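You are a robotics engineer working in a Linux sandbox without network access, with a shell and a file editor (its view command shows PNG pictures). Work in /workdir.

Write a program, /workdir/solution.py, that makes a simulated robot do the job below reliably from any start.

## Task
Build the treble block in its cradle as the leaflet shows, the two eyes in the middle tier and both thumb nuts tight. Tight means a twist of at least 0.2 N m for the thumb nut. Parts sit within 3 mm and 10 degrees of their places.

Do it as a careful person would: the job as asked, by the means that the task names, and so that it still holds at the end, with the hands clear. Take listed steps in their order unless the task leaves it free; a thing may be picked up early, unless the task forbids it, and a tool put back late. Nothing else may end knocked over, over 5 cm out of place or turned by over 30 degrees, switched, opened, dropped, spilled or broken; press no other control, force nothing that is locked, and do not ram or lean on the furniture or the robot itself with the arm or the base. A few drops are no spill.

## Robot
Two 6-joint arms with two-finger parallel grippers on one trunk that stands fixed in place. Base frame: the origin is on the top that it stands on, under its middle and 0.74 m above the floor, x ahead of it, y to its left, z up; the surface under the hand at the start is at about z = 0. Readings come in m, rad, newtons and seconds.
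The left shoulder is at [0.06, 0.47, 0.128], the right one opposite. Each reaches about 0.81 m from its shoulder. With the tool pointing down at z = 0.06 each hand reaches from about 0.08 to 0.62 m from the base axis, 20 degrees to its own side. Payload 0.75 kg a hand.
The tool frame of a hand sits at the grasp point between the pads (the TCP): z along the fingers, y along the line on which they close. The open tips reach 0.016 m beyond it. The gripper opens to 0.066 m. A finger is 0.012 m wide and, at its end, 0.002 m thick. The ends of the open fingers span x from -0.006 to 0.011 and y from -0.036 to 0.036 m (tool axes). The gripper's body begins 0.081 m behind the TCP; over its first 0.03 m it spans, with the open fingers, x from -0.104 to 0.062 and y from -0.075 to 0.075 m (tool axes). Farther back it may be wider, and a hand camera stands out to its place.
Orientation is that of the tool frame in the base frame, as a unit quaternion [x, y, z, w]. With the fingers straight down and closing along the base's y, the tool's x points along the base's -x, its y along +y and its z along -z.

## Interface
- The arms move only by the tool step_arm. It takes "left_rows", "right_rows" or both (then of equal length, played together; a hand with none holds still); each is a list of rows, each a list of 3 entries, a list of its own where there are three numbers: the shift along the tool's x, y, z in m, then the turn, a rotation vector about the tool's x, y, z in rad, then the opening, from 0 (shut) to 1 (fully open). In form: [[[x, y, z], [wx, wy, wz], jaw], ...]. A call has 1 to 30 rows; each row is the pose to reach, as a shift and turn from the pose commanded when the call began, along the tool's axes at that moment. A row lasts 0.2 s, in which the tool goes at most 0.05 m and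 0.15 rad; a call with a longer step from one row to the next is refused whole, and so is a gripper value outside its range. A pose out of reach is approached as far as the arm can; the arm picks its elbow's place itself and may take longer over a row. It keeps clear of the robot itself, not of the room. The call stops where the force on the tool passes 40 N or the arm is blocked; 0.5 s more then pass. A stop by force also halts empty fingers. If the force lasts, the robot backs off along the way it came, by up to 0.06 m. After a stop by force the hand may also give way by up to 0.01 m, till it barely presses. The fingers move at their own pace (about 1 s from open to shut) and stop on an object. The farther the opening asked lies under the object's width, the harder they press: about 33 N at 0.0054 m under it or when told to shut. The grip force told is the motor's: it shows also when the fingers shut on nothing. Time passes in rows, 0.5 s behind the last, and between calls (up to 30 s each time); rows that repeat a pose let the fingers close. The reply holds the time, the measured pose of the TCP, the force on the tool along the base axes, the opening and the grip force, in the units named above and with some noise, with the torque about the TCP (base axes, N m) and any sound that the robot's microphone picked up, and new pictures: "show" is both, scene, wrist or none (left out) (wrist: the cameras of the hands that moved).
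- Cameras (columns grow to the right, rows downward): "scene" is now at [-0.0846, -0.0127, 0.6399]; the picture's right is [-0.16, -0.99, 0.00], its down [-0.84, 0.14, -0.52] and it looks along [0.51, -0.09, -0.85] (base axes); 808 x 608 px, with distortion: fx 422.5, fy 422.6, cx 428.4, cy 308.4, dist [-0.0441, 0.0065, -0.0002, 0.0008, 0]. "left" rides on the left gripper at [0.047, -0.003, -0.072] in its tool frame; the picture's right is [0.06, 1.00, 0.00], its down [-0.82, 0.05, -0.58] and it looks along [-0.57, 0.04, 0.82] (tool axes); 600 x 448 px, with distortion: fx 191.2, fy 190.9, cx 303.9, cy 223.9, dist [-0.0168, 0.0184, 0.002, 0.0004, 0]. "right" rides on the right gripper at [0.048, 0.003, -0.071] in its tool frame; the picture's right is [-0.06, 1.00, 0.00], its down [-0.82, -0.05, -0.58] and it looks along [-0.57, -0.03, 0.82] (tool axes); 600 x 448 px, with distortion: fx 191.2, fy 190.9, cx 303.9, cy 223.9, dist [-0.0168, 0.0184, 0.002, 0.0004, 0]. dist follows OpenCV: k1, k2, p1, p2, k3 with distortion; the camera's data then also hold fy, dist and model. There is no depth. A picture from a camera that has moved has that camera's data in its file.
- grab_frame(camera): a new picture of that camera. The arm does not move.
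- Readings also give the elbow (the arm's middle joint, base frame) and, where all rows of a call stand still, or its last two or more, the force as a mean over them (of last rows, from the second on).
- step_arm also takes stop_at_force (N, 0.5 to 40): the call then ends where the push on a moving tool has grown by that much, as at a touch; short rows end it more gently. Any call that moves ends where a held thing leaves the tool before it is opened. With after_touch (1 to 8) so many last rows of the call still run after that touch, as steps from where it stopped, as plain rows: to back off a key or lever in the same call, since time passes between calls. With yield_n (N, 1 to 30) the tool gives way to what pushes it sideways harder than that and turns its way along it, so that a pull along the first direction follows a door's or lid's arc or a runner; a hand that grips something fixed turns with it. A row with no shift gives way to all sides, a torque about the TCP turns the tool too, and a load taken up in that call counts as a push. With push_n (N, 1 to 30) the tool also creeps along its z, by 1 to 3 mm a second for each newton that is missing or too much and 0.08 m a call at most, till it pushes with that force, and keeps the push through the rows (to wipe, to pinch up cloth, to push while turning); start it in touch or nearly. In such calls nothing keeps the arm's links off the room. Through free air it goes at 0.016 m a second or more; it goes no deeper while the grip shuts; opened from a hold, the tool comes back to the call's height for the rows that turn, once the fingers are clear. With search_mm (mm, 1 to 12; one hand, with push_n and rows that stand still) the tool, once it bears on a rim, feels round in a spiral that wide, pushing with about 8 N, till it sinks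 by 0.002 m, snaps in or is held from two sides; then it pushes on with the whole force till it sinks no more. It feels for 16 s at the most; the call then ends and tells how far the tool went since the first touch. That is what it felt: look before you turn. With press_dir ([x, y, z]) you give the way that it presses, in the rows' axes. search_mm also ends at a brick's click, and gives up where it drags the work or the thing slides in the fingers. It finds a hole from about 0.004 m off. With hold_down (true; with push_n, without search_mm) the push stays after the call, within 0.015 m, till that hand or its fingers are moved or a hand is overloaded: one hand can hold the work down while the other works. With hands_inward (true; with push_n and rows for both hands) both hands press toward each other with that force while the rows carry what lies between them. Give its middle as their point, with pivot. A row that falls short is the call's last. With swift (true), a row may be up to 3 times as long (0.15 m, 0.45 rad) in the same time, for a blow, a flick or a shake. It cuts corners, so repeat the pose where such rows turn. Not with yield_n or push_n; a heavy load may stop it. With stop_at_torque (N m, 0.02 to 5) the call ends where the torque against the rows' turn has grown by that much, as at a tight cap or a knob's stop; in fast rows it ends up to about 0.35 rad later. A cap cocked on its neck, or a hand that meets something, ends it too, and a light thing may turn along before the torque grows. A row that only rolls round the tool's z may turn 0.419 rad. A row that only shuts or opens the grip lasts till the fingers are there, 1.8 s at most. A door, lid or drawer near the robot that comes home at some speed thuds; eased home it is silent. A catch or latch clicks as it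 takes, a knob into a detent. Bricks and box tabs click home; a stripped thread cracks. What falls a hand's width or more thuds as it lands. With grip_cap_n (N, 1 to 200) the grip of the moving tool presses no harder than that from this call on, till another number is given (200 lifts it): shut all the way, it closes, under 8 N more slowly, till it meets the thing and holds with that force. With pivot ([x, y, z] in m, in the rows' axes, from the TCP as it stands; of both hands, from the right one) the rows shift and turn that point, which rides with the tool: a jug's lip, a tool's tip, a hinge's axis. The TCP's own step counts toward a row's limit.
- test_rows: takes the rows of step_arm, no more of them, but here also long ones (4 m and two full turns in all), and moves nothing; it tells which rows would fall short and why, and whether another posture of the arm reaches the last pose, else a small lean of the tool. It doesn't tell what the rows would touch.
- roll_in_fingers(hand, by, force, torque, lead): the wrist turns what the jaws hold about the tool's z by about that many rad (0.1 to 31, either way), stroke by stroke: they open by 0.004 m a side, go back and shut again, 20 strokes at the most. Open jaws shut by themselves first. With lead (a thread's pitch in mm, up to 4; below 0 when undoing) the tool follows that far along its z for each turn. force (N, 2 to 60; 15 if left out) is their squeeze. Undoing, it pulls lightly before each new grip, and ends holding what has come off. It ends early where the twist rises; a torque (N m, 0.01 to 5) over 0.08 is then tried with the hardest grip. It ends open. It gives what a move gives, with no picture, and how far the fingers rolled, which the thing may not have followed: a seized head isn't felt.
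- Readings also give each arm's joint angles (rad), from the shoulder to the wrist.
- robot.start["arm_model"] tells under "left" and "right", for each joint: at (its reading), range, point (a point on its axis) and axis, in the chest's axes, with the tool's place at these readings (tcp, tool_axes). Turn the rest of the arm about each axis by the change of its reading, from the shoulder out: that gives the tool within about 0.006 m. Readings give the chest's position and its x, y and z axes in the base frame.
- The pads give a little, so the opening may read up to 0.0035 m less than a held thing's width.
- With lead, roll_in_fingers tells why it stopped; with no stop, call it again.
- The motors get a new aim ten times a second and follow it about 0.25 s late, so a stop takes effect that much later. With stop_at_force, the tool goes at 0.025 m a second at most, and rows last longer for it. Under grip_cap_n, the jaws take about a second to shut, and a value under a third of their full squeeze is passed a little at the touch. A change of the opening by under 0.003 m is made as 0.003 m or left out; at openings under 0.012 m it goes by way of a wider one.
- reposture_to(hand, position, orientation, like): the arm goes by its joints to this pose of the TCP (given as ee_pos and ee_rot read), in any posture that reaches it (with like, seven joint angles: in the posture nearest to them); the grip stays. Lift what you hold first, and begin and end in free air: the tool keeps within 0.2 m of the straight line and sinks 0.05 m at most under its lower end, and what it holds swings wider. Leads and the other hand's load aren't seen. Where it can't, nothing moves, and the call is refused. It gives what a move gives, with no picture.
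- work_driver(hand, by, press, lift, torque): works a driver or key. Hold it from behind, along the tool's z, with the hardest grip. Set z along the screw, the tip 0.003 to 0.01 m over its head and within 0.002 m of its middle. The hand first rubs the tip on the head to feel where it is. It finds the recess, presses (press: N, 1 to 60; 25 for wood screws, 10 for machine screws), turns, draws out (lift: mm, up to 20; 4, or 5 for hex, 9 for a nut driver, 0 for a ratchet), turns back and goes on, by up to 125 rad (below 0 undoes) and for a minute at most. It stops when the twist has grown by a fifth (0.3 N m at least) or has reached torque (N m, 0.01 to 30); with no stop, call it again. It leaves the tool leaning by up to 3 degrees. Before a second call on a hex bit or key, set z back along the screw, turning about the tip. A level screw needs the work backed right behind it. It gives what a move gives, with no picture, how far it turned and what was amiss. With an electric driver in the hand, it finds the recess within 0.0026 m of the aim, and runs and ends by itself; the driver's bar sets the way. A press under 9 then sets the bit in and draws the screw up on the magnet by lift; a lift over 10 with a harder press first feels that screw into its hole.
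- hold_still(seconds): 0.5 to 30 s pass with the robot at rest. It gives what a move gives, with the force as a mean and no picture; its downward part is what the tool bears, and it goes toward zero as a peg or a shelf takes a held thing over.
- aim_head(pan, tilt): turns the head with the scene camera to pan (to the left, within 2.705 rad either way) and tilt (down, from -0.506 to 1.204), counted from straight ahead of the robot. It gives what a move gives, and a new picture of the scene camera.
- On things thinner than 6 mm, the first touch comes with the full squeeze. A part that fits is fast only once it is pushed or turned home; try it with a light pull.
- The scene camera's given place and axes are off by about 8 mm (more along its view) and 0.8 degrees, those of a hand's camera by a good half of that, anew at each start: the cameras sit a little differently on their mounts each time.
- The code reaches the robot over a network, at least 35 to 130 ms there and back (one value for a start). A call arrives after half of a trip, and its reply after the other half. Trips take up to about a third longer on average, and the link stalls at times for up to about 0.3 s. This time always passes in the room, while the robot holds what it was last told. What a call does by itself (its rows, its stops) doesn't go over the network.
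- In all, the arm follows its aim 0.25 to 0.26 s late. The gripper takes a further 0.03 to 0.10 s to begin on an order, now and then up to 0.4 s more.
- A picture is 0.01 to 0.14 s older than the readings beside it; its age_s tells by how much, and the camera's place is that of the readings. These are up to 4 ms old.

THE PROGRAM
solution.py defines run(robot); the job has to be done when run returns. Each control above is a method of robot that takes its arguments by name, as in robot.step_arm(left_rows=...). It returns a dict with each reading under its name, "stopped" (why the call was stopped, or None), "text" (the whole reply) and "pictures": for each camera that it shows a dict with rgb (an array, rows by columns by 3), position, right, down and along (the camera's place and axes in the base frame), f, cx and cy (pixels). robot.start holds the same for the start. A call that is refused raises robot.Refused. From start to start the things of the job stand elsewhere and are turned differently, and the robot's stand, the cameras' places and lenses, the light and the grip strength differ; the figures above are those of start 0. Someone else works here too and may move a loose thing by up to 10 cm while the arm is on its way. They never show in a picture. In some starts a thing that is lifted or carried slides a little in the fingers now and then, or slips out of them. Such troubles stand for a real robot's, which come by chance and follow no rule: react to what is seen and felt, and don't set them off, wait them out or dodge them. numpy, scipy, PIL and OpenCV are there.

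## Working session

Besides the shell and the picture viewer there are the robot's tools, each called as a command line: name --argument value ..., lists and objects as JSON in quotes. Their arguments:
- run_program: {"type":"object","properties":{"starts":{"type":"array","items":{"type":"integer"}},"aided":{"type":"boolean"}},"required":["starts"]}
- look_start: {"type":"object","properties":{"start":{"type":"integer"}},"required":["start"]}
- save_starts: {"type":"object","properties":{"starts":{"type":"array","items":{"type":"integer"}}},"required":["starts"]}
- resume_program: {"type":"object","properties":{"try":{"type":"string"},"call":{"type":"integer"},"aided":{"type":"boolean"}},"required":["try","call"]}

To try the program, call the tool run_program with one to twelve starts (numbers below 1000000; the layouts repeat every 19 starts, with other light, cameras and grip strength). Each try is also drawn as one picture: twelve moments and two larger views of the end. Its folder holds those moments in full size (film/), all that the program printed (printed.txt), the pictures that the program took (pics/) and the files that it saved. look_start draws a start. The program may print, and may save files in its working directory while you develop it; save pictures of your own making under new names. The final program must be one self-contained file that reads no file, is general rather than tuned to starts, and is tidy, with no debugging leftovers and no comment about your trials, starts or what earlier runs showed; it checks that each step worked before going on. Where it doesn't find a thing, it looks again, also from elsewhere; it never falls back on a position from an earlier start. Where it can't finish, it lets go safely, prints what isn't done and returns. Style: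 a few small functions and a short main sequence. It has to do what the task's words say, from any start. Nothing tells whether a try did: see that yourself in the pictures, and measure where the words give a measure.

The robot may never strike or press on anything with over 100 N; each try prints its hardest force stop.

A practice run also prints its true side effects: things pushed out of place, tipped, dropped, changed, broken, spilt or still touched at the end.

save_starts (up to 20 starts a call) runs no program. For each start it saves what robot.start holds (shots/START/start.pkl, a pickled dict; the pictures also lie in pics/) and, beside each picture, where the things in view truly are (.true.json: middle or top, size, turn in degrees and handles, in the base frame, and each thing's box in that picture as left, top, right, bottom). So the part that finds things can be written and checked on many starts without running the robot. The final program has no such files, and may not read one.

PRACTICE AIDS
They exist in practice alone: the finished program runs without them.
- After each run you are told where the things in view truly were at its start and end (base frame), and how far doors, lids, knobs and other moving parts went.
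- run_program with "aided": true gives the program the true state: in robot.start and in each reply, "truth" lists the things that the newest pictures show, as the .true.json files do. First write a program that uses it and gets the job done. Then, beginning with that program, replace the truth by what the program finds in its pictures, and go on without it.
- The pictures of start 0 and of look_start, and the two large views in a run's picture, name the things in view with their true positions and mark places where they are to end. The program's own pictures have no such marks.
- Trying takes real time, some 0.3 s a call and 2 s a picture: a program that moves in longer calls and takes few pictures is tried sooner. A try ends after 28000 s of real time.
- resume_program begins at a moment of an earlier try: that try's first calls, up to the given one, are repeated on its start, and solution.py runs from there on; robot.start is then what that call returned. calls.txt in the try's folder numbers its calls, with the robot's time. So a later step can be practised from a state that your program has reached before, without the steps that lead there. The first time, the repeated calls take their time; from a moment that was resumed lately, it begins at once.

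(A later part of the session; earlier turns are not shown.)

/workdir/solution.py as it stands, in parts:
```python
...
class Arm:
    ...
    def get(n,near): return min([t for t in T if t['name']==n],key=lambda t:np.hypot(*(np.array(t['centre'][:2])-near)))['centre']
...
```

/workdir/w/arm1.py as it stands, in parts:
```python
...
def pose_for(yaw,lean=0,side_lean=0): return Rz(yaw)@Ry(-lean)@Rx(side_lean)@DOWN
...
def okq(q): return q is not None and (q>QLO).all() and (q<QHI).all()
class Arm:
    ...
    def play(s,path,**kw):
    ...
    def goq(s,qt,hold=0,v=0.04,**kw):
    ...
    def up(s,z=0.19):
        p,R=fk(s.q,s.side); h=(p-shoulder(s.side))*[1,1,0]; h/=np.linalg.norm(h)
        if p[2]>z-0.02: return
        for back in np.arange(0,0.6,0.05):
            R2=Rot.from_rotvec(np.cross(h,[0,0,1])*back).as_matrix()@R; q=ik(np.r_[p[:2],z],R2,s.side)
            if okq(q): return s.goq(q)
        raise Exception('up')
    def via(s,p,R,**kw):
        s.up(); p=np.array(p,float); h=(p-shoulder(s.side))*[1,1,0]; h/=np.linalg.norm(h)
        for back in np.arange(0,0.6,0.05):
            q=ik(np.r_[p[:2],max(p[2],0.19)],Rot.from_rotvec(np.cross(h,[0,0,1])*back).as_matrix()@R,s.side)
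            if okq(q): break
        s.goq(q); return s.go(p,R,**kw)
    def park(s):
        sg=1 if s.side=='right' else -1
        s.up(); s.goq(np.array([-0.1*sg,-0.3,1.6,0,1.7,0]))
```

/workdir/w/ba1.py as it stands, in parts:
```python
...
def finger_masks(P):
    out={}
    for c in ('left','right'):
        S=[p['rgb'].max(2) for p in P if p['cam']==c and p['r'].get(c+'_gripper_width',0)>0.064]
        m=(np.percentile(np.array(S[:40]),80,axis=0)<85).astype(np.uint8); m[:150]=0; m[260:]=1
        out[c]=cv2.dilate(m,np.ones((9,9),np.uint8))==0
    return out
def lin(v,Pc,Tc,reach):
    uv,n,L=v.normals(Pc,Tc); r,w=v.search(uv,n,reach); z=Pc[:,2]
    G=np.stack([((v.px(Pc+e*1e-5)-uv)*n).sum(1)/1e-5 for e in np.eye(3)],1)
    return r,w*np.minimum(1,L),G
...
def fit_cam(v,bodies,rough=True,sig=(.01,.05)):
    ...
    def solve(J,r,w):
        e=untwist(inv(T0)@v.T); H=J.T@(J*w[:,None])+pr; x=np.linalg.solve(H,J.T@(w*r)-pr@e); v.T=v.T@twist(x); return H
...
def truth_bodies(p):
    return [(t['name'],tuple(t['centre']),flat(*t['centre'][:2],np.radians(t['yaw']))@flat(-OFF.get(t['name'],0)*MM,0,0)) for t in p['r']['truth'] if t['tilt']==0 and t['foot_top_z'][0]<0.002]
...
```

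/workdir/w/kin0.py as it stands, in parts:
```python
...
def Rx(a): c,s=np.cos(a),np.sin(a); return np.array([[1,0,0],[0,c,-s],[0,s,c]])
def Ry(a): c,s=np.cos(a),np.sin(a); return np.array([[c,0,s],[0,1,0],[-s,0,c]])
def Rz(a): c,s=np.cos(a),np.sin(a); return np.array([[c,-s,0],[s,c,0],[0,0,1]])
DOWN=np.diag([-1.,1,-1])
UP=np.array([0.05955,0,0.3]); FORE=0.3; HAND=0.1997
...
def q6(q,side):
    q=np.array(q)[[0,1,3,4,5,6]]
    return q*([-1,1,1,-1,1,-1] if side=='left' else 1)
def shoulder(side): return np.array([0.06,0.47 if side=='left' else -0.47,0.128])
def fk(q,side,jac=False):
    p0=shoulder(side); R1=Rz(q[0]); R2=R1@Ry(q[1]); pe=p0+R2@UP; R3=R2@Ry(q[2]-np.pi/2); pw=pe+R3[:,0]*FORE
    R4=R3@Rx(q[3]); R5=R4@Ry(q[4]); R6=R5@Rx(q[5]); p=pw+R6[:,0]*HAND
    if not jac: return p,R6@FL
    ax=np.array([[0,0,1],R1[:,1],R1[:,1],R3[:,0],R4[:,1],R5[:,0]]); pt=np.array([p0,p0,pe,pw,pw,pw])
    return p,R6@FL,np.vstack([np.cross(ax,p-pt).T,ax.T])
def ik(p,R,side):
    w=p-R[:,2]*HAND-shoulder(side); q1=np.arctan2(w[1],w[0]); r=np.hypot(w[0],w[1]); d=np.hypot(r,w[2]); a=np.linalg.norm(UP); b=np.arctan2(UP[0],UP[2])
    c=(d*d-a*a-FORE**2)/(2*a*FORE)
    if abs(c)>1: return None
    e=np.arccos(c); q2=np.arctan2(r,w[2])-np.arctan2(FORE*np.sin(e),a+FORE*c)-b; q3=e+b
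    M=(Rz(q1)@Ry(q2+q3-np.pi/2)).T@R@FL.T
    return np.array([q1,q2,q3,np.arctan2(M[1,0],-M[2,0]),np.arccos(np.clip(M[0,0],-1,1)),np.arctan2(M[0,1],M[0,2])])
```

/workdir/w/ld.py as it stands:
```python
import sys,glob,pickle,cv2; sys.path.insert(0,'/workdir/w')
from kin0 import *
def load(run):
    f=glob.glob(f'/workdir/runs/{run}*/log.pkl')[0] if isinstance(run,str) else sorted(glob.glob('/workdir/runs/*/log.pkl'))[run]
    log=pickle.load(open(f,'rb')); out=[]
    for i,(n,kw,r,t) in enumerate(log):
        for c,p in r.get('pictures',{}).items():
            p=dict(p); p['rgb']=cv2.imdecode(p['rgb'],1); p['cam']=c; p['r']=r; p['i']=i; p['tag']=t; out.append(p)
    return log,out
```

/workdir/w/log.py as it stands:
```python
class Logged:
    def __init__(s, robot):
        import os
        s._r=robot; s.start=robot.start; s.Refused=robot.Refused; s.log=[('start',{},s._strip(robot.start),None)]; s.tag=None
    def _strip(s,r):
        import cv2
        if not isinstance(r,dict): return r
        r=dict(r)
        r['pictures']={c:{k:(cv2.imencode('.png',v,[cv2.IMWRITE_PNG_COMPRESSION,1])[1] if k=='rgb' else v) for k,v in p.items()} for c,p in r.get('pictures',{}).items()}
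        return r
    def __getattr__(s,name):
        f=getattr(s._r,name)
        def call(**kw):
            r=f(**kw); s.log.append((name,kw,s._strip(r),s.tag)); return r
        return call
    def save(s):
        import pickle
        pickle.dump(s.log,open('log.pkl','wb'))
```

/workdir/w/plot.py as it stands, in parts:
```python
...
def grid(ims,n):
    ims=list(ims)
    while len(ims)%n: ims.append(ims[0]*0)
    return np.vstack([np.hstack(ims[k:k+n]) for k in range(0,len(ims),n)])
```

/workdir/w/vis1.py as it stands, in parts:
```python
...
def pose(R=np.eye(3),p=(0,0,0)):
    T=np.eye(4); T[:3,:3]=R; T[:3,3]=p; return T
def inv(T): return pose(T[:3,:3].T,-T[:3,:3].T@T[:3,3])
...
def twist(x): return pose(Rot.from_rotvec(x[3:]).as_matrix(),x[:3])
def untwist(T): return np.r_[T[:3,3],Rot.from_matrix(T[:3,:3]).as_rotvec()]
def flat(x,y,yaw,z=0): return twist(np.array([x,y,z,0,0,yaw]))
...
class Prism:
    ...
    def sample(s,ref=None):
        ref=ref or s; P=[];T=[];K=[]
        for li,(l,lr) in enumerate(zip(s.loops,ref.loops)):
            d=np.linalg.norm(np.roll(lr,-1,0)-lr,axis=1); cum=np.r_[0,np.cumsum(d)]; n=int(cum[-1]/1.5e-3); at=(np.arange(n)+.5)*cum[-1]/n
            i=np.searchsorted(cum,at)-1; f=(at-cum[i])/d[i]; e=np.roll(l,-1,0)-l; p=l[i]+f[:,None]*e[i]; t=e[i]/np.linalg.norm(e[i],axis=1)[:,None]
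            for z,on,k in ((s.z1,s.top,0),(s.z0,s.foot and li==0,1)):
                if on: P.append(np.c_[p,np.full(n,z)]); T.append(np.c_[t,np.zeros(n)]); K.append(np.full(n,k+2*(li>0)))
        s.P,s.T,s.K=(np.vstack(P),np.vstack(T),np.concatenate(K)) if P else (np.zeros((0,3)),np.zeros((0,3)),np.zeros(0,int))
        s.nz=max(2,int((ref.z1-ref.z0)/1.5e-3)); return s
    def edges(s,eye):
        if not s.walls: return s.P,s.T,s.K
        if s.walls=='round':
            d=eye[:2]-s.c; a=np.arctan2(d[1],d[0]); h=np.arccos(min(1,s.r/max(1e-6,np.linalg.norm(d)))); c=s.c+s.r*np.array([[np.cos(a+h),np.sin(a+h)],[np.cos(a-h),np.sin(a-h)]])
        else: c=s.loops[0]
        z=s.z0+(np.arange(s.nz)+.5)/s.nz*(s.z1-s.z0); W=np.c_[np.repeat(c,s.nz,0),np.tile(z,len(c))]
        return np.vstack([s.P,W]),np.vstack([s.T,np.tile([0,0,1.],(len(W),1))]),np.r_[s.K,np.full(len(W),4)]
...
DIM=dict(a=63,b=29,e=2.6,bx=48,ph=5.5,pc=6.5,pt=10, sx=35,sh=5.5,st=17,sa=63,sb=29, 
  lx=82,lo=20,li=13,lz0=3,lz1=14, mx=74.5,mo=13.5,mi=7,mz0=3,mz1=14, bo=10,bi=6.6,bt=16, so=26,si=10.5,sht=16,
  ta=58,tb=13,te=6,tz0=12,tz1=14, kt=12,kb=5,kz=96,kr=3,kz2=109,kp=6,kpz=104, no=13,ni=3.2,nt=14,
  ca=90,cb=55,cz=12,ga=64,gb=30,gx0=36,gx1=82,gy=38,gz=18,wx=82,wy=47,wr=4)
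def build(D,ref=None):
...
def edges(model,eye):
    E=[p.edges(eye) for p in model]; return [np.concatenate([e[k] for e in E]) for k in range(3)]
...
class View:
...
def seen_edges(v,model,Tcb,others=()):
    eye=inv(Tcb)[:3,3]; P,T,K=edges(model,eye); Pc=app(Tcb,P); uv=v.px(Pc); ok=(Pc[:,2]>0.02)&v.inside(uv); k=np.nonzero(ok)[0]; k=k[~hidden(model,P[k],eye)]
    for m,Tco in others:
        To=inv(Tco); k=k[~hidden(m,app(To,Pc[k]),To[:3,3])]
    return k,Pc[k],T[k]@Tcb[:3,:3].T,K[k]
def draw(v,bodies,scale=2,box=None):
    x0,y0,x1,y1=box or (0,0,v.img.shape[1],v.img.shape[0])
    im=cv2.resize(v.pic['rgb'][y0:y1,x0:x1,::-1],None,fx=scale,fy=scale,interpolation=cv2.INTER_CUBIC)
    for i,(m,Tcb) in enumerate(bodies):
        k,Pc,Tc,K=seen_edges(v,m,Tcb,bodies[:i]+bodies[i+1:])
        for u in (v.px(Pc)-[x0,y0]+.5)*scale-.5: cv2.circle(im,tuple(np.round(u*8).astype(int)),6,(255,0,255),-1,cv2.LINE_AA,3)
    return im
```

View /workdir/w/a.png

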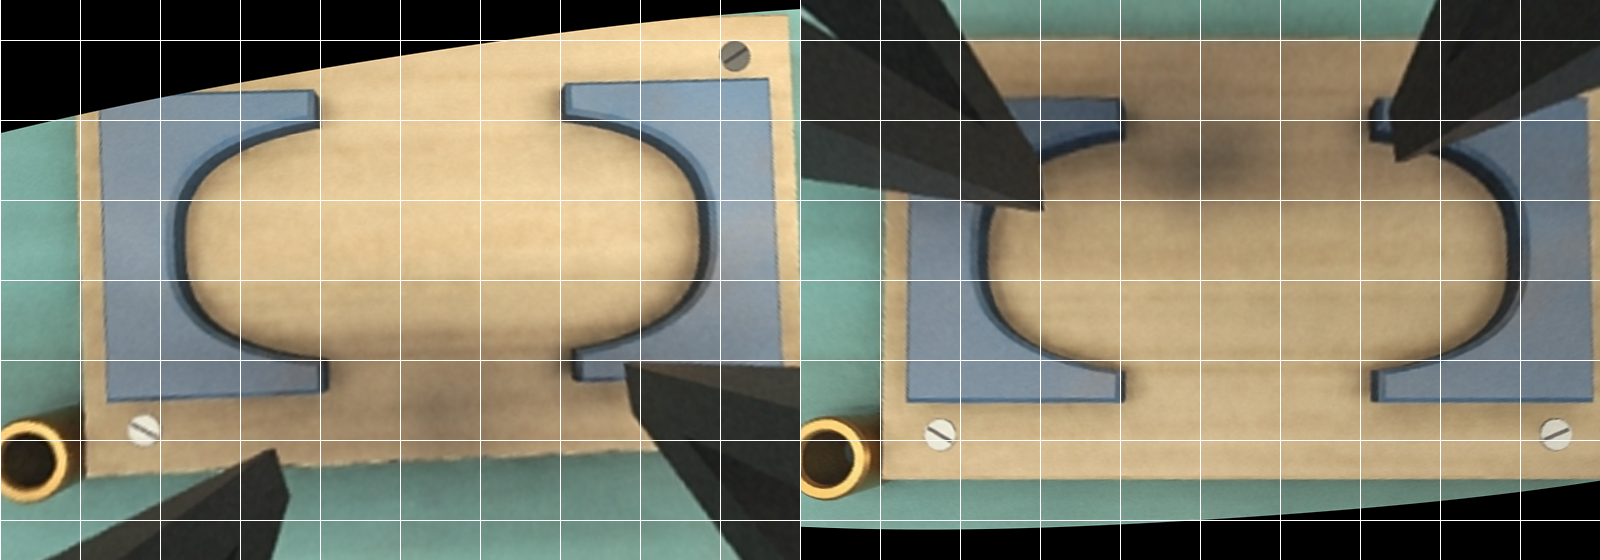

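```bash
cd /workdir; cat > w/ba2.py <<'EOF'
from ba1 import *
import vis1
def bundle(V,D,extra,iters=(3,3,2,2,2,1.5,1.5),fixed=(),build=build,maxd=0.35):
    keys=[k for k in D if k not in fixed]; B={}; B0={}
    for v in V:
        v.B=[]
        for n,c,T in truth_bodies(v.pic)+[(n,c,T) for n,c,T in extra if n=='cradle' or c not in [b[1] for b in truth_bodies(v.pic)]]:
            B.setdefault((n,c),T); B0.setdefault((n,c),T); v.B.append((n,c))
    bi={b:len(keys)+3*i for i,b in enumerate(B)}; c0=len(keys)+3*len(B); N=c0+6*len(V); D0=dict(D); M0=build(D0)
    for reach in iters:
        M=build(D,M0); Md={k:build({**D,k:D[k]+1e-3},M0) for k in keys}; e0=np.array([.03,.02,.2])
        dep={n:[k for k in keys if abs(edges(Md[k][n],e0)[0]-edges(M[n],e0)[0]).max()>1e-12] for n in M}
        H=np.zeros((N,N)); g=np.zeros(N); stat={}
        for vi,v in enumerate(V):
            BB=[(b,M[b[0]],inv(v.T)@B[b]) for b in v.B]; BB=[b for b in BB if np.linalg.norm(b[2][:3,3])<maxd]; v.n=0; v.good=0; v.nb=0
            for b,m,T in BB:
                k,Pc,Tc,K=seen_edges(v,m,T,[(mm,TT) for bb,mm,TT in BB if bb!=b and len(mm)>4])
                if len(k)<20: continue
                r,w,G=lin(v,Pc,Tc,reach); w=w/(1+(r/(reach/4))**2)/4; eye=inv(T)[:3,3]; P=edges(m,eye)[0][k]; Gb=G@T[:3,:3]
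                J=np.c_[-G,-np.cross(Pc,G),Gb[:,:2],np.cross(P,Gb)[:,2]]; idx=list(range(c0+6*vi,c0+6*vi+6))+list(range(bi[b],bi[b]+3))
                J=np.c_[J,np.array([((edges(Md[q][b[0]],eye)[0][k]-P)*Gb).sum(1)/1e-3 for q in dep[b[0]]]).T.reshape(len(k),-1)]; idx+=[keys.index(q) for q in dep[b[0]]]
                H[np.ix_(idx,idx)]+=J.T@(J*w[:,None]); g[idx]+=J.T@(w*r); v.n+=len(k); v.good+=(abs(r)<.5).sum(); v.nb+=1
                for kk in np.unique(K): stat.setdefault((b[0],kk),[]).append(r[K==kk])
            i=c0+6*vi; v.H=H[i:i+6,i:i+6].copy(); pr=1/np.r_[[.02]*3,[.1]*3]**2; H[range(i,i+6),range(i,i+6)]+=pr; g[i:i+6]-=pr*untwist(inv(v.read)@v.T)
        for b,i in bi.items():
            pr=1/np.array([3e-4,3e-4,.005])**2*(4 if b[0]!='cradle' else 1e-4); H[range(i,i+3),range(i,i+3)]+=pr; g[i:i+3]-=pr*untwist(inv(B0[b])@B[b])[[0,1,5]]
        for i,k in enumerate(keys): H[i,i]+=1
        x=np.linalg.solve(H,g)
        for i,k in enumerate(keys): D[k]+=x[i]
        for b,i in bi.items(): B[b]=B[b]@flat(*x[i:i+3])
        for vi,v in enumerate(V): v.T=v.T@twist(x[c0+6*vi:c0+6*vi+6])
    print({k:round(float(x),2) for k,x in D.items()})
    print({f'{k[0][:9]}{k[1]}':round(float((abs(np.concatenate(s))<.5).mean()),2) for k,s in sorted(stat.items())})
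    return B
EOF
cat > w/t4.py <<'EOF'
from ba2 import *
log,P=load('006'); D=dict(DIM); D.update(bx=46,ta=55,tb=12,te=8,mo=13,kpz=98,kz=94,gx0=31.5,gx1=80,gy=36,ga=65,gb=31,wx=77,wy=44); M=build(D); F=finger_masks(P); V=[]
extra=[('cradle',0,flat(.390,.0315,np.pi/2)),('thumb nut',(0.214,-0.395,0.007),flat(.214,-.395,0))]
for k,p in enumerate(P):
    if p['cam']=='scene' or p['r'][p['cam']+'_gripper_width']<0.064: continue
    v=View(p); v.free=F[p['cam']]; v.k=k; v.T=v.T@twist(np.array([-3e-3,3.5e-3,-3e-3,0,.015,-.028] if p['cam']=='left' else [2e-3,4e-3,1e-3,0,0,0]))
    fit_cam(v,[(M[n],T) for n,c,T in truth_bodies(p)+extra]); V.append(v)
B=bundle(V,D,extra)
print([(v.k,round(v.good/v.n,2)) for v in V if v.good<.55*v.n])
M=build(D)
pickle.dump((D,B,{v.k:(v.T,v.H,v.good/v.n,v.nb) for v in V}),open('w/ba006.pkl','wb'))
cv2.imwrite('w/a.png',grid([draw(v,[(M[b[0]],inv(v.T)@B[b]) for b in v.B],2,(155,0,455,220)) for v in V if v.k in (5,7,10,37,50,60,83,26,77)],3))
EOF
time python3 w/t4.py
```

```text
{'a': 63.02, 'b': 29.0, 'e': 2.77, 'bx': 46.11, 'ph': 4.97, 'pc': 6.59, 'pt': 8.76, 'sx': 34.65, 'sh': 5.29, 'st': 16.27, 'sa': 62.17, 'sb': 28.72, 'lx': 81.52, 'lo': 20.06, 'li': 13.28, 'lz0': 3.0, 'lz1': 12.84, 'mx': 74.24, 'mo': 12.5, 'mi': 6.58, 'mz0': 3.0, 'mz1': 12.46, 'bo': 9.69, 'bi': 6.95, 'bt': 15.45, 'so': 25.85, 'si': 10.72, 'sht': 14.71, 'ta': 55.39, 'tb': 11.13, 'te': 6.61, 'tz0': 9.42, 'tz1': 12.86, 'kt': 10.61, 'kb': 4.5, 'kz': 93.52, 'kr': 2.96, 'kz2': 106.36, 'kp': 5.91, 'kpz': 96.08, 'no': 12.64, 'ni': 3.29, 'nt': 13.36, 'ca': 90.0, 'cb': 54.84, 'cz': 11.04, 'ga': 64.01, 'gb': 29.81, 'gx0': 30.36, 'gx1': 79.89, 'gy': 35.94, 'gz': 17.53, 'wx': 75.3, 'wy': 44.07, 'wr': 3.71}
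{'block par0': 0.88, 'block par1': 0.85, 'block par2': 0.73, 'block she0': 0.84, 'block she1': 0.8, 'block she2': 0.48, 'bolted ch0': 0.93, 'bolted ch1': 0.65, 'bolted ch4': 0.79, 'cradle0': 0.77, 'cradle1': 0.61, 'large eye0': 0.6, 'large eye1': 0.55, 'large eye2': 0.46, 'sheave bu0': 0.55, 'sheave bu1': 0.76, 'sheave bu2': 0.64, 'sheave bu4': 0.76, 'small eye0': 0.69, 'small eye1': 0.5, 'small eye2': 0.41, 'strapped 0': 0.74, 'strapped 1': 0.76, 'strapped 2': 0.73, 'thumb nut0': 0.47, 'thumb nut1': 0.42, 'thumb nut2': 0.66, 'thumb nut4': 0.47, 'wooden sp0': 0.73, 'wooden sp1': 0.76, 'wooden sp2': 0.46}
[(24, np.float64(0.54)), (29, np.float64(0.54)), (33, np.float64(0.52)), (36, np.float64(0.49))]Traceback (most recent call last):
  File "/workdir/w/t4.py", line 11, in <module>
    pickle.dump((D,B,{v.k:(v.T,v.H,v.good/v.n,v.nb) for v in V}),open('w/ba006.pkl','wb'))
                                   ~~~~~~^~~~
ZeroDivisionError: division by zero

real	0m30.730s
user	0m27.920s
sys	0m1.555s
```

View /workdir/w/a.png

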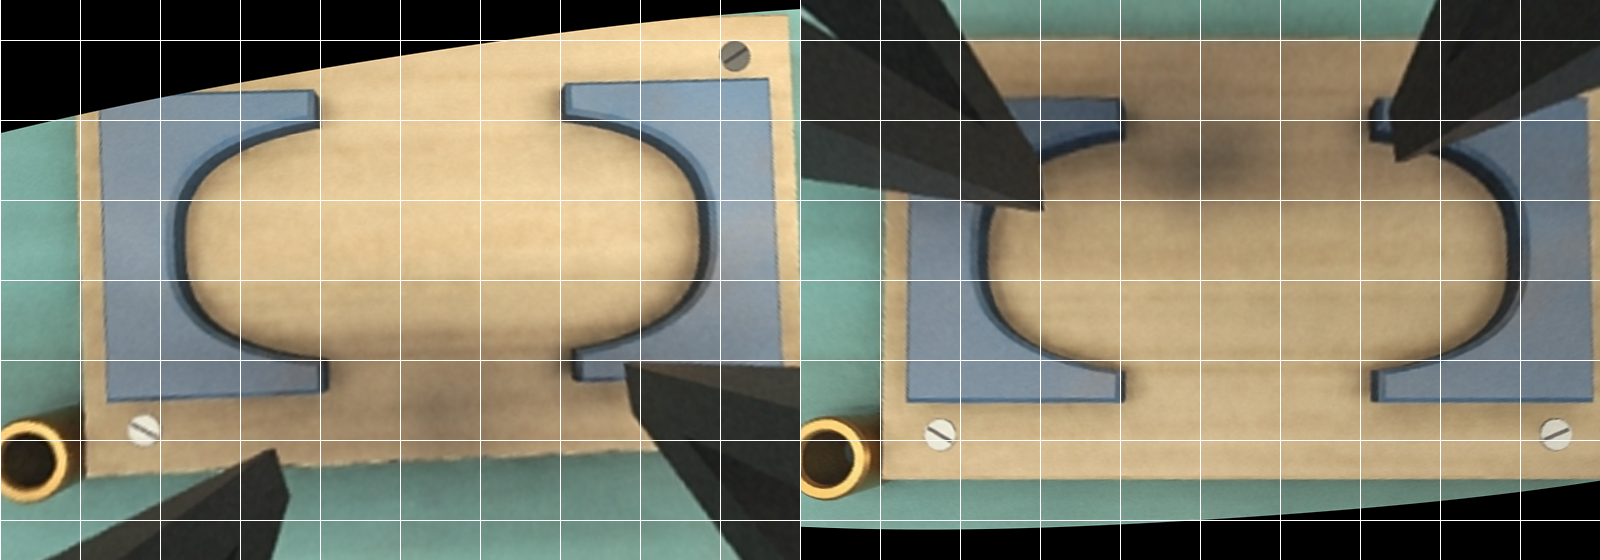

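```bash
cd /workdir; sed -i 's|v.good/v.n,v.nb|v.good/max(v.n,1),v.nb|' w/t4.py
sed -i 's|for z,on,k in ((s.z1,s.top,0),(s.z0,s.foot and li==0,1)):|for z,on,k in ((s.z1,s.top,0),(s.z0+(6e-4 if s.z0==0 else 0),s.foot and li==0,1)):|' w/vis1.py
sed -i 's|D.update(bx=46,.*wy=44)|D.update(e=2.77,bx=46,ph=5,pt=9.4,sx=34.7,sh=5.3,st=16.8,sa=62.2,lx=81.5,lz1=13.4,mo=12.5,mi=6.6,mz1=13,ta=55.4,tb=11.1,te=6.6,tz0=10,tz1=13.5,kt=11.3,kb=4.5,kz=94.2,kz2=107.5,kpz=96.8,gx0=30.4,gx1=80,gy=36,wx=75.3,wy=44,cz=11.7)|' w/t4.py; time python3 w/t4.py
```

```text
{'a': 63.01, 'b': 28.99, 'e': 2.78, 'bx': 46.08, 'ph': 5.01, 'pc': 6.63, 'pt': 9.35, 'sx': 34.58, 'sh': 5.14, 'st': 16.6, 'sa': 62.09, 'sb': 28.88, 'lx': 81.06, 'lo': 20.09, 'li': 13.36, 'lz0': 3.0, 'lz1': 12.74, 'mx': 74.13, 'mo': 12.48, 'mi': 6.46, 'mz0': 3.0, 'mz1': 12.33, 'bo': 9.69, 'bi': 6.97, 'bt': 16.16, 'so': 25.86, 'si': 10.77, 'sht': 15.41, 'ta': 55.46, 'tb': 10.63, 'te': 7.61, 'tz0': 9.97, 'tz1': 13.74, 'kt': 11.11, 'kb': 4.5, 'kz': 94.06, 'kr': 2.98, 'kz2': 106.81, 'kp': 5.95, 'kpz': 94.39, 'no': 12.62, 'ni': 3.29, 'nt': 13.85, 'ca': 89.9, 'cb': 54.86, 'cz': 11.54, 'ga': 63.73, 'gb': 29.75, 'gx0': 30.05, 'gx1': 79.93, 'gy': 35.98, 'gz': 18.15, 'wx': 75.12, 'wy': 44.15, 'wr': 3.76}
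{'block par0': 0.87, 'block par1': 0.84, 'block par2': 0.69, 'block she0': 0.81, 'block she1': 0.77, 'block she2': 0.45, 'bolted ch0': 0.94, 'bolted ch1': 0.66, 'bolted ch4': 0.79, 'cradle0': 0.85, 'cradle1': 0.57, 'large eye0': 0.57, 'large eye1': 0.61, 'large eye2': 0.41, 'sheave bu0': 0.53, 'sheave bu1': 0.76, 'sheave bu2': 0.68, 'sheave bu4': 0.73, 'small eye0': 0.76, 'small eye1': 0.53, 'small eye2': 0.42, 'strapped 0': 0.82, 'strapped 1': 0.78, 'strapped 2': 0.77, 'thumb nut0': 0.47, 'thumb nut1': 0.39, 'thumb nut2': 0.66, 'thumb nut4': 0.44, 'wooden sp0': 0.79, 'wooden sp1': 0.8, 'wooden sp2': 0.48}
[(33, np.float64(0.53)), (92, np.float64(0.54))]
real	0m30.613s
user	0m28.823s
sys	0m1.348s
```

View /workdir/w/a.png

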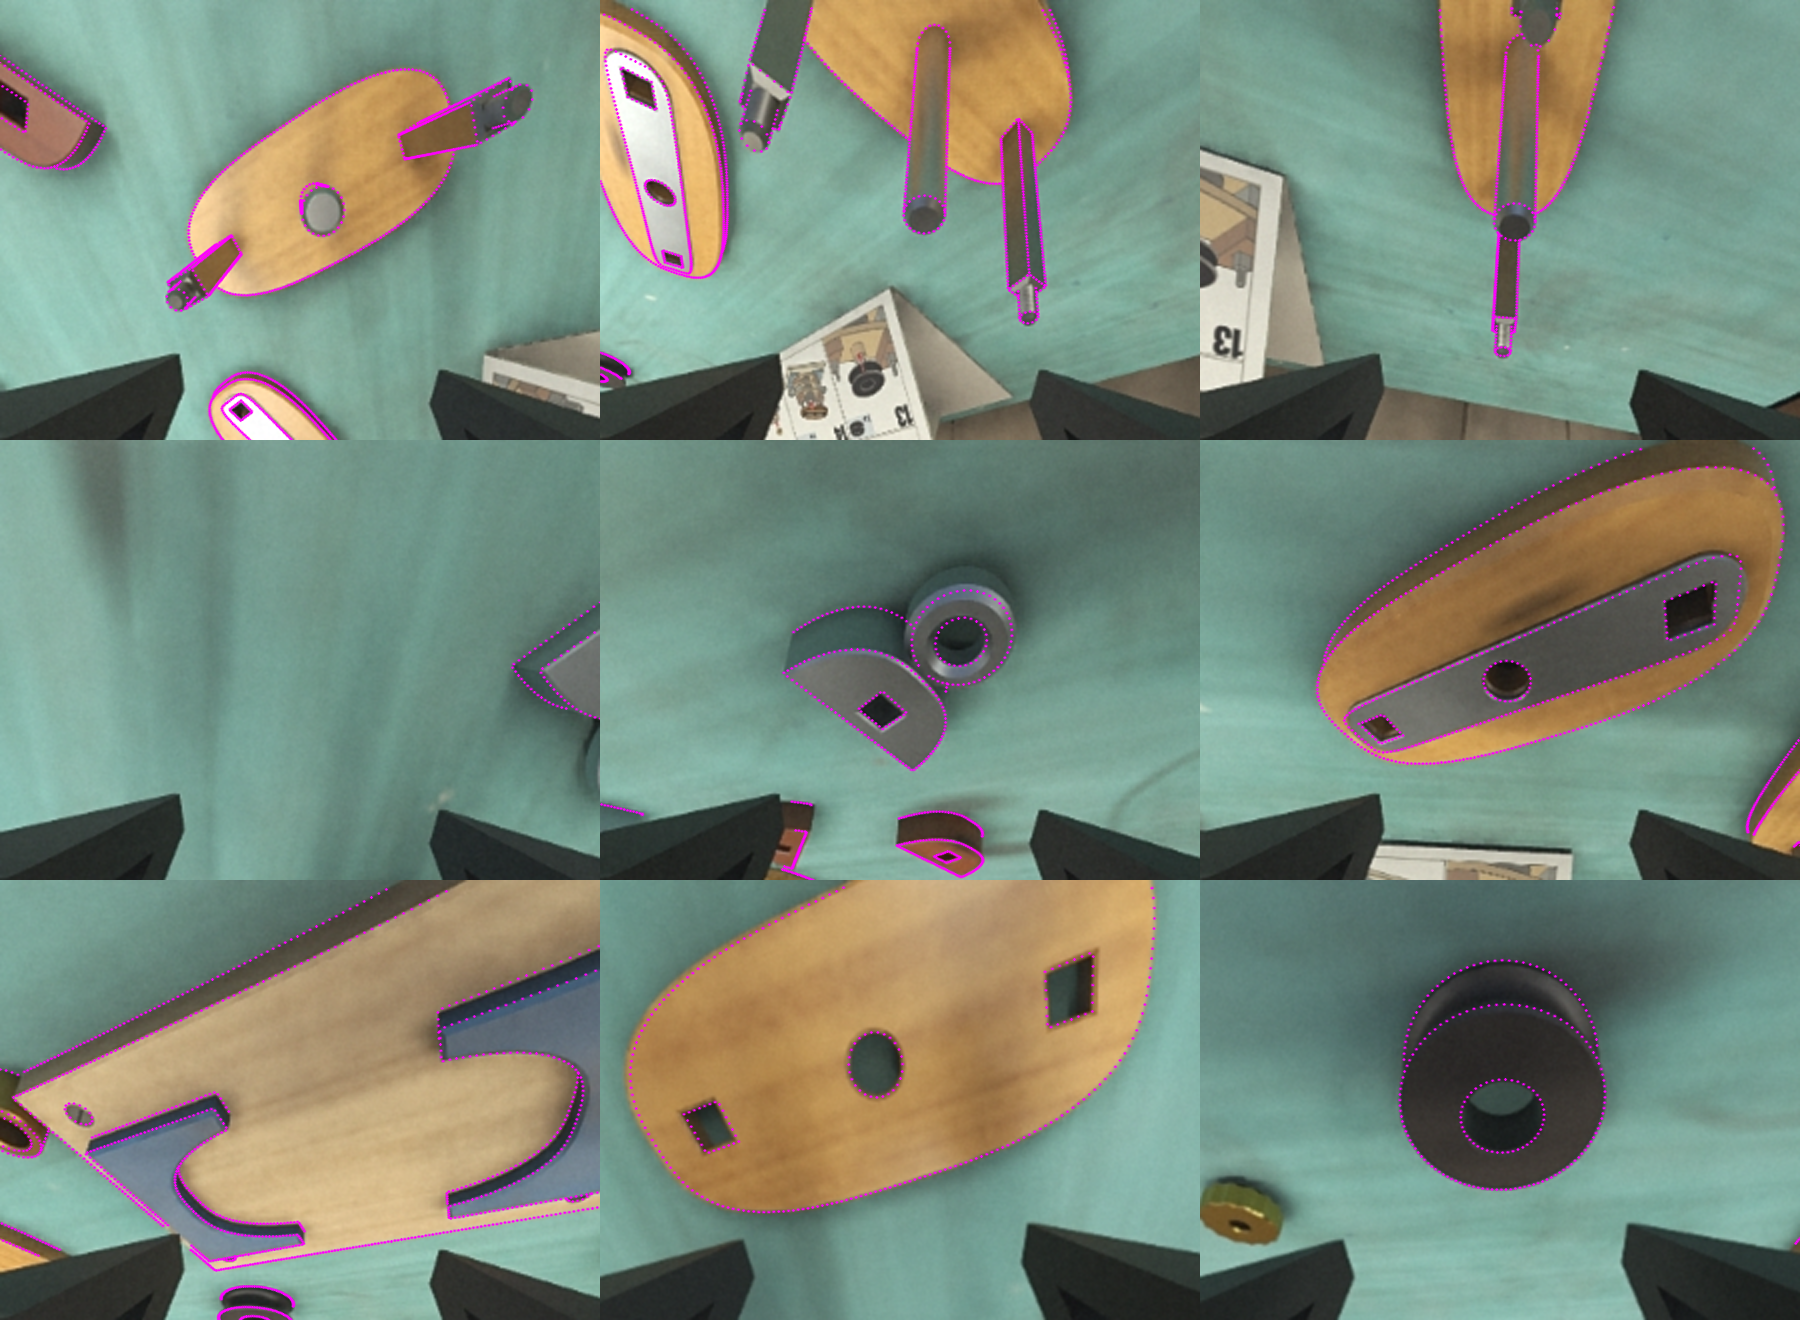

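```bash
cd /workdir; cat > w/t5.py <<'EOF'
from ba1 import *
from scipy.optimize import least_squares
log,P=load('006'); D,B,C=pickle.load(open('w/ba006.pkl','rb'))
def grav(q,side):
    p0=shoulder(side); R1=Rz(q[0]); R2=R1@Ry(q[1]); pe=p0+R2@UP; R3=R2@Ry(q[2]-np.pi/2); pw=pe+R3[:,0]*FORE
    R4=R3@Rx(q[3]); R5=R4@Ry(q[4]); R6=R5@Rx(q[5]); ax=np.array([[0,0,1],R1[:,1],R1[:,1],R3[:,0],R4[:,1],R5[:,0]]); pt=np.array([p0,p0,pe,pw,pw,pw])
    tau=np.zeros(6)
    for j,m,c in ((1,.8,p0+R2@[.02,0,.227]),(2,.33,pe+R3[:,0]*.105),(3,.41,pe+R3[:,0]*.251),(4,.115,pw+R5[:,0]*.047),(5,.6,pw+R6@[.11,0,.01])):
        tau[:j+1]+=(np.cross(c-pt[:j+1],[0,0,-9.81*m])*ax[:j+1]).sum(1)
    return tau
for side in ('left','right'):
    K=[k for k in C if P[k]['cam']==side and C[k][2]>.55 and C[k][3]>=3]
    Q=np.array([q6(P[k]['r'][side+'_joint angles'],side) for k in K])
    X=[inv(pose(*fk(q,side)[::-1]))@View(P[k]).read for q,k in zip(Q,K)]; X0=twist(np.mean([untwist(x) for x in X],0))
    print(side,len(K),'hand-eye spread',np.std([untwist(inv(X0)@x) for x in X],0)*1000, untwist(X0))
    prev=np.array([q6(log[max(0,P[k]['i']-1)][2].get(side+'_joint angles',[0]*7),side) for k in K]); S=np.sign(Q-prev)
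    G=np.array([grav(q,side) for q in Q])
    W=[np.linalg.cholesky(np.linalg.inv(np.linalg.inv(C[k][1]+np.eye(6))*2+np.diag(np.r_[[3e-4]*3,[2e-3]*3]**2))).T for k in K]
    def err(x,use):
        E=[]
        for i,k in enumerate(K):
            q=Q[i]+x[6:12]+use[0]*x[12:18]*G[i]+use[1]*x[18:24]*S[i]+use[2]*x[24:30]*np.tanh(G[i]/.05)
            T=twist(x[30:36]*use[3])@pose(*fk(q,side)[::-1])@X[i]@twist(x[:6]); E.append(untwist(inv(C[k][0])@T))
        return np.array(E)
    for use in ([0,0,0,0],[1,0,0,0],[0,1,0,0],[0,0,1,0],[1,1,1,0],[1,1,1,1]):
        f=lambda x:np.r_[np.concatenate([w@e for w,e in zip(W,err(x,use))]),x/np.r_[[.004]*3,[.008]*3,[.05]*24,[.01]*6]]
        s=least_squares(f,np.zeros(36),loss='soft_l1',x_scale=.01); E=err(s.x,use)
        np.set_printoptions(precision=1)
        print(use,round(s.cost),'res mm/mrad',1.48*np.median(abs(E),0)*1000); print('    ',*[s.x[i:i+6]*1000 for i in range(0,36,6) if i<12 or use[i//6-2]])
EOF
python3 w/t5.py
```

```text
left 42 hand-eye spread [0.4221 0.3595 0.3194 0.9604 0.9864 1.0225] [ 0.0473 -0.0029 -0.0714 -0.491  -0.4619  1.4583]
[0, 0, 0, 0] 131 res mm/mrad [1.2 0.8 0.8 5.2 6.9 4.4]
     [-2.5  3.9 -3.7 -4.7  1.  -0.5] [  2.4   9.   -8.8  -1.7  14.1 -36.5]
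[1, 0, 0, 0] 129 res mm/mrad [1.3 0.8 0.8 5.2 7.  4.2]
     [-2.5  4.  -3.8 -4.6  0.8 -0.3] [  2.4   8.6  -2.4  -1.6  14.7 -36.8] [ 0.   0.2 -2.2 -1.7 -1.8  0.7]
[0, 1, 0, 0] 131 res mm/mrad [1.2 0.8 0.8 5.  6.9 4.4]
     [-2.5  4.  -3.7 -4.7  1.  -0.5] [  2.4   8.4  -4.4  -1.7   7.  -36.5] [-0.   0.8 -4.4  0.1 -7.   0.1]
[0, 0, 1, 0] 130 res mm/mrad [1.2 0.8 0.8 5.  7.  4.3]
     [-2.5  4.  -3.8 -4.4  0.9 -0.5] [  2.4   8.8  -4.3  -1.7  14.2 -36.5] [-0.   0.3 -4.3 -0.8 -0.6 15.9]
[1, 1, 1, 0] 128 res mm/mrad [1.2 0.8 0.8 4.5 6.9 4.1]
     [-2.5  3.9 -3.8 -4.5  0.9 -0.2] [  2.4  10.5  -0.9  -1.6   7.5 -36.9] [ 0.   0.2 -2.1  5.1 -1.7  0.6] [-0.1  0.7 -0.9 -0.1 -7.5  0. ] [-0.  -2.4 -0.9 -1.4 -0.3 11.3]
[1, 1, 1, 1] 118 res mm/mrad [0.9 0.9 0.6 4.1 5.8 3.2]
     [-2.5  3.  -2.4 -5.3  0.4 -0.9] [  2.4  13.7  -1.7  -3.3   5.6 -36. ] [ 0.  -0.5 -1.3 13.9  2.7  0.5] [-0.1  0.3 -1.7 -0.2 -5.6  0.2] [-0.   4.2 -1.7 -1.5  0.1 10.6] [ 0.   0.4  2.3  0.1 -4.3  0.1]
right 13 hand-eye spread [0.6 0.4 0.5 0.6 0.6 0.9] [ 0.   0.  -0.1 -0.5 -0.5  1.6]
[0, 0, 0, 0] 25 res mm/mrad [0.7 1.4 1.1 3.8 3.7 3.7]
     [ 3.   3.5  5.3 -7.2  1.9 -0.4] [-16.   -3.2   1.3  38.4   8.6 -50.5]
[1, 0, 0, 0] 24 res mm/mrad [0.6 1.3 1.1 4.1 3.8 4.1]
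     [ 3.   3.5  5.4 -7.   2.  -0.4] [-15.9  -5.4   1.8  38.4   8.2 -50.2] [ 0.   0.3  0.   2.9 -0.6  0.6]
[0, 1, 0, 0] 23 res mm/mrad [0.5 1.4 1.  4.1 4.1 3.5]
     [ 3.   3.6  5.1 -7.3  2.4 -0.1] [-16.   -3.9   2.5  38.6  10.3 -50.5] [ 0.6  1.1 -1.   0.5  2.3  1.5]
[0, 0, 1, 0] 25 res mm/mrad [0.7 1.4 1.1 3.8 4.4 3.4]
     [ 3.   3.5  5.3 -7.3  1.9 -0.4] [-16.   -1.6   0.6  38.4   9.1 -50.4] [-0.  -1.6  0.6  0.3 -0.7 11.3]
[1, 1, 1, 0] 22 res mm/mrad [0.6 1.3 1.1 4.2 3.8 3.5]
     [ 3.   3.6  5.2 -7.2  2.4 -0.1] [-16.   -2.7   3.8  38.6  11.3 -50.3] [ 0.   0.3 -1.7 -0.8  9.8  0.4] [ 0.5  0.8 -0.7  0.6  3.3  1.3] [-0.  -2.7  3.8  0.5 -1.6  7.6]
[1, 1, 1, 1] 14 res mm/mrad [0.4 0.6 0.8 2.9 2.5 1.4]
     [ 3.3  4.4  4.7 -3.  -0.5 -2.1] [-11.    0.7   2.9  36.9  15.4 -46.8] [ 0.   0.2 -5.6 -8.4  1.   0.4] [ 0.6 -4.4  5.3 -0.   3.1  1.1] [ 0.   0.7  2.9 -0.1 -0.2  8.6] [-0.2 -2.4 -0.6  2.2  4.5 -0.7]
```

```bash
cd /workdir; cat w/kin0.py w/log.py w/arm1.py > solution.py; cat >> solution.py <<'EOF'
def run(robot):
    robot=Logged(robot)
    try: main(robot)
    finally: robot.save()
def main(robot):
    rng=np.random.default_rng(1)
    A={s:Arm(robot,s) for s in ('left','right')}
    for a in A.values(): a.park()
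    robot.aim_head(pan=0,tilt=1.0)
    for side,a in A.items():
        sg=1 if side=='left' else -1
        c=np.array([.38,0.0]); h=c-shoulder(side)[:2]; head=np.arctan2(h[1],h[0])
        q0=ik(np.r_[c+[-0.02,0.03*sg],0.10],pose_for(head*0.5,0.15),side); print(q0)
        p,R=fk(q0,side); a.via(p,R)
        for i in range(30):
            a.goq(q0+rng.normal(size=6)*[.03,.02,.03,.05,.05,.08],hold=1,show='wrist')
        n=0
        while n<36:
            c=np.array([rng.uniform(.2,.5),sg*rng.uniform(-.03,.3)]); h=c-shoulder(side)[:2]; head=np.arctan2(h[1],h[0])
            if np.linalg.norm(h)<.3: continue
            R=Rz(head)@Ry(-rng.uniform(-.1,.6))@Rx(rng.uniform(-.3,.3))@Rz(rng.uniform(-2.6,2.6))@DOWN
            q=ik(np.r_[c,0.17],R,side)
            if not okq(q) or R[2,0]<-.25: continue
            n+=1; a.up(); a.goq(q+rng.normal(size=6)*[.05,0.0,0,.1,.1,.1]); a.goq(q,hold=1,show='wrist')
        a.park()
        for j in (0.8,0.6,0.4,0.2,0,1.0):
            a.jaw=j; a.play([a.qc]*5,show='wrist')
EOF
```

```text
(no output)
```

run_program --starts '[3]' --aided true

```text
start 3: the program ran to its end; ended at 754 s after 297 calls; force stops 0; side effects: none; picture: runs/007_start3/film.png
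truly, at the start (base frame, m): bolted cheek middle [0.55, 0.389, 0.054], turned -78.0 degrees; wooden spacer middle [0.151, -0.149, 0.009], turned 14.0 degrees; wooden spacer middle [0.317, -0.021, 0.009], turned -26.0 degrees; sheave bush middle [0.383, -0.305, 0.008], turned 72.0 degrees; block sheave middle [0.294, -0.322, 0.008], turned 13.0 degrees; block partition middle [0.509, 0.075, 0.005], turned -152.0 degrees; large eye spacer middle [0.459, 0.197, 0.009], turned 10.0 degrees; small eye spacer middle [0.236, 0.094, 0.009], turned -155.0 degrees; sheave bush middle [0.512, -0.23, 0.008], turned -2.0 degrees; block sheave middle [0.272, -0.454, 0.008], turned -135.0 degrees; block partition middle [0.49, -0.104, 0.005], turned -121.0 degrees; wooden spacer middle [0.157, 0.223, 0.009], turned 127.0 degrees; wooden spacer middle [0.135, 0.34, 0.009], turned 35.0 degrees; sheave bush middle [0.258, -0.03, 0.008], turned 26.0 degrees; block sheave middle [0.501, -0.381, 0.008], turned -63.0 degrees; strapped cheek middle [0.331, 0.17, 0.007], turned -79.0 degrees
truly, at the end (base frame, m): bolted cheek middle [0.55, 0.389, 0.054], turned -78.0 degrees; wooden spacer middle [0.151, -0.149, 0.009], turned 14.0 degrees; wooden spacer middle [0.317, -0.021, 0.009], turned -26.0 degrees; sheave bush middle [0.383, -0.305, 0.008], turned 72.0 degrees; block sheave middle [0.294, -0.322, 0.008], turned 13.0 degrees; block partition middle [0.509, 0.075, 0.005], turned -152.0 degrees; large eye spacer middle [0.459, 0.197, 0.009], turned 10.0 degrees; small eye spacer middle [0.236, 0.094, 0.009], turned -155.0 degrees; sheave bush middle [0.512, -0.23, 0.008], turned -2.0 degrees; block sheave middle [0.272, -0.454, 0.008], turned -135.0 degrees; block partition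 middle [0.49, -0.104, 0.005], turned -121.0 degrees; wooden spacer middle [0.157, 0.223, 0.009], turned 127.0 degrees; wooden spacer middle [0.135, 0.34, 0.009], turned 35.0 degrees; sheave bush middle [0.258, -0.03, 0.008], turned 26.0 degrees; block sheave middle [0.501, -0.381, 0.008], turned -63.0 degrees; strapped cheek middle [0.331, 0.17, 0.007], turned -79.0 degrees
[-0.9999  0.5649  1.1803  0.077   1.2663 -0.5317]
[ 0.9999  0.5649  1.1803 -0.077   1.2663  0.5317]
```

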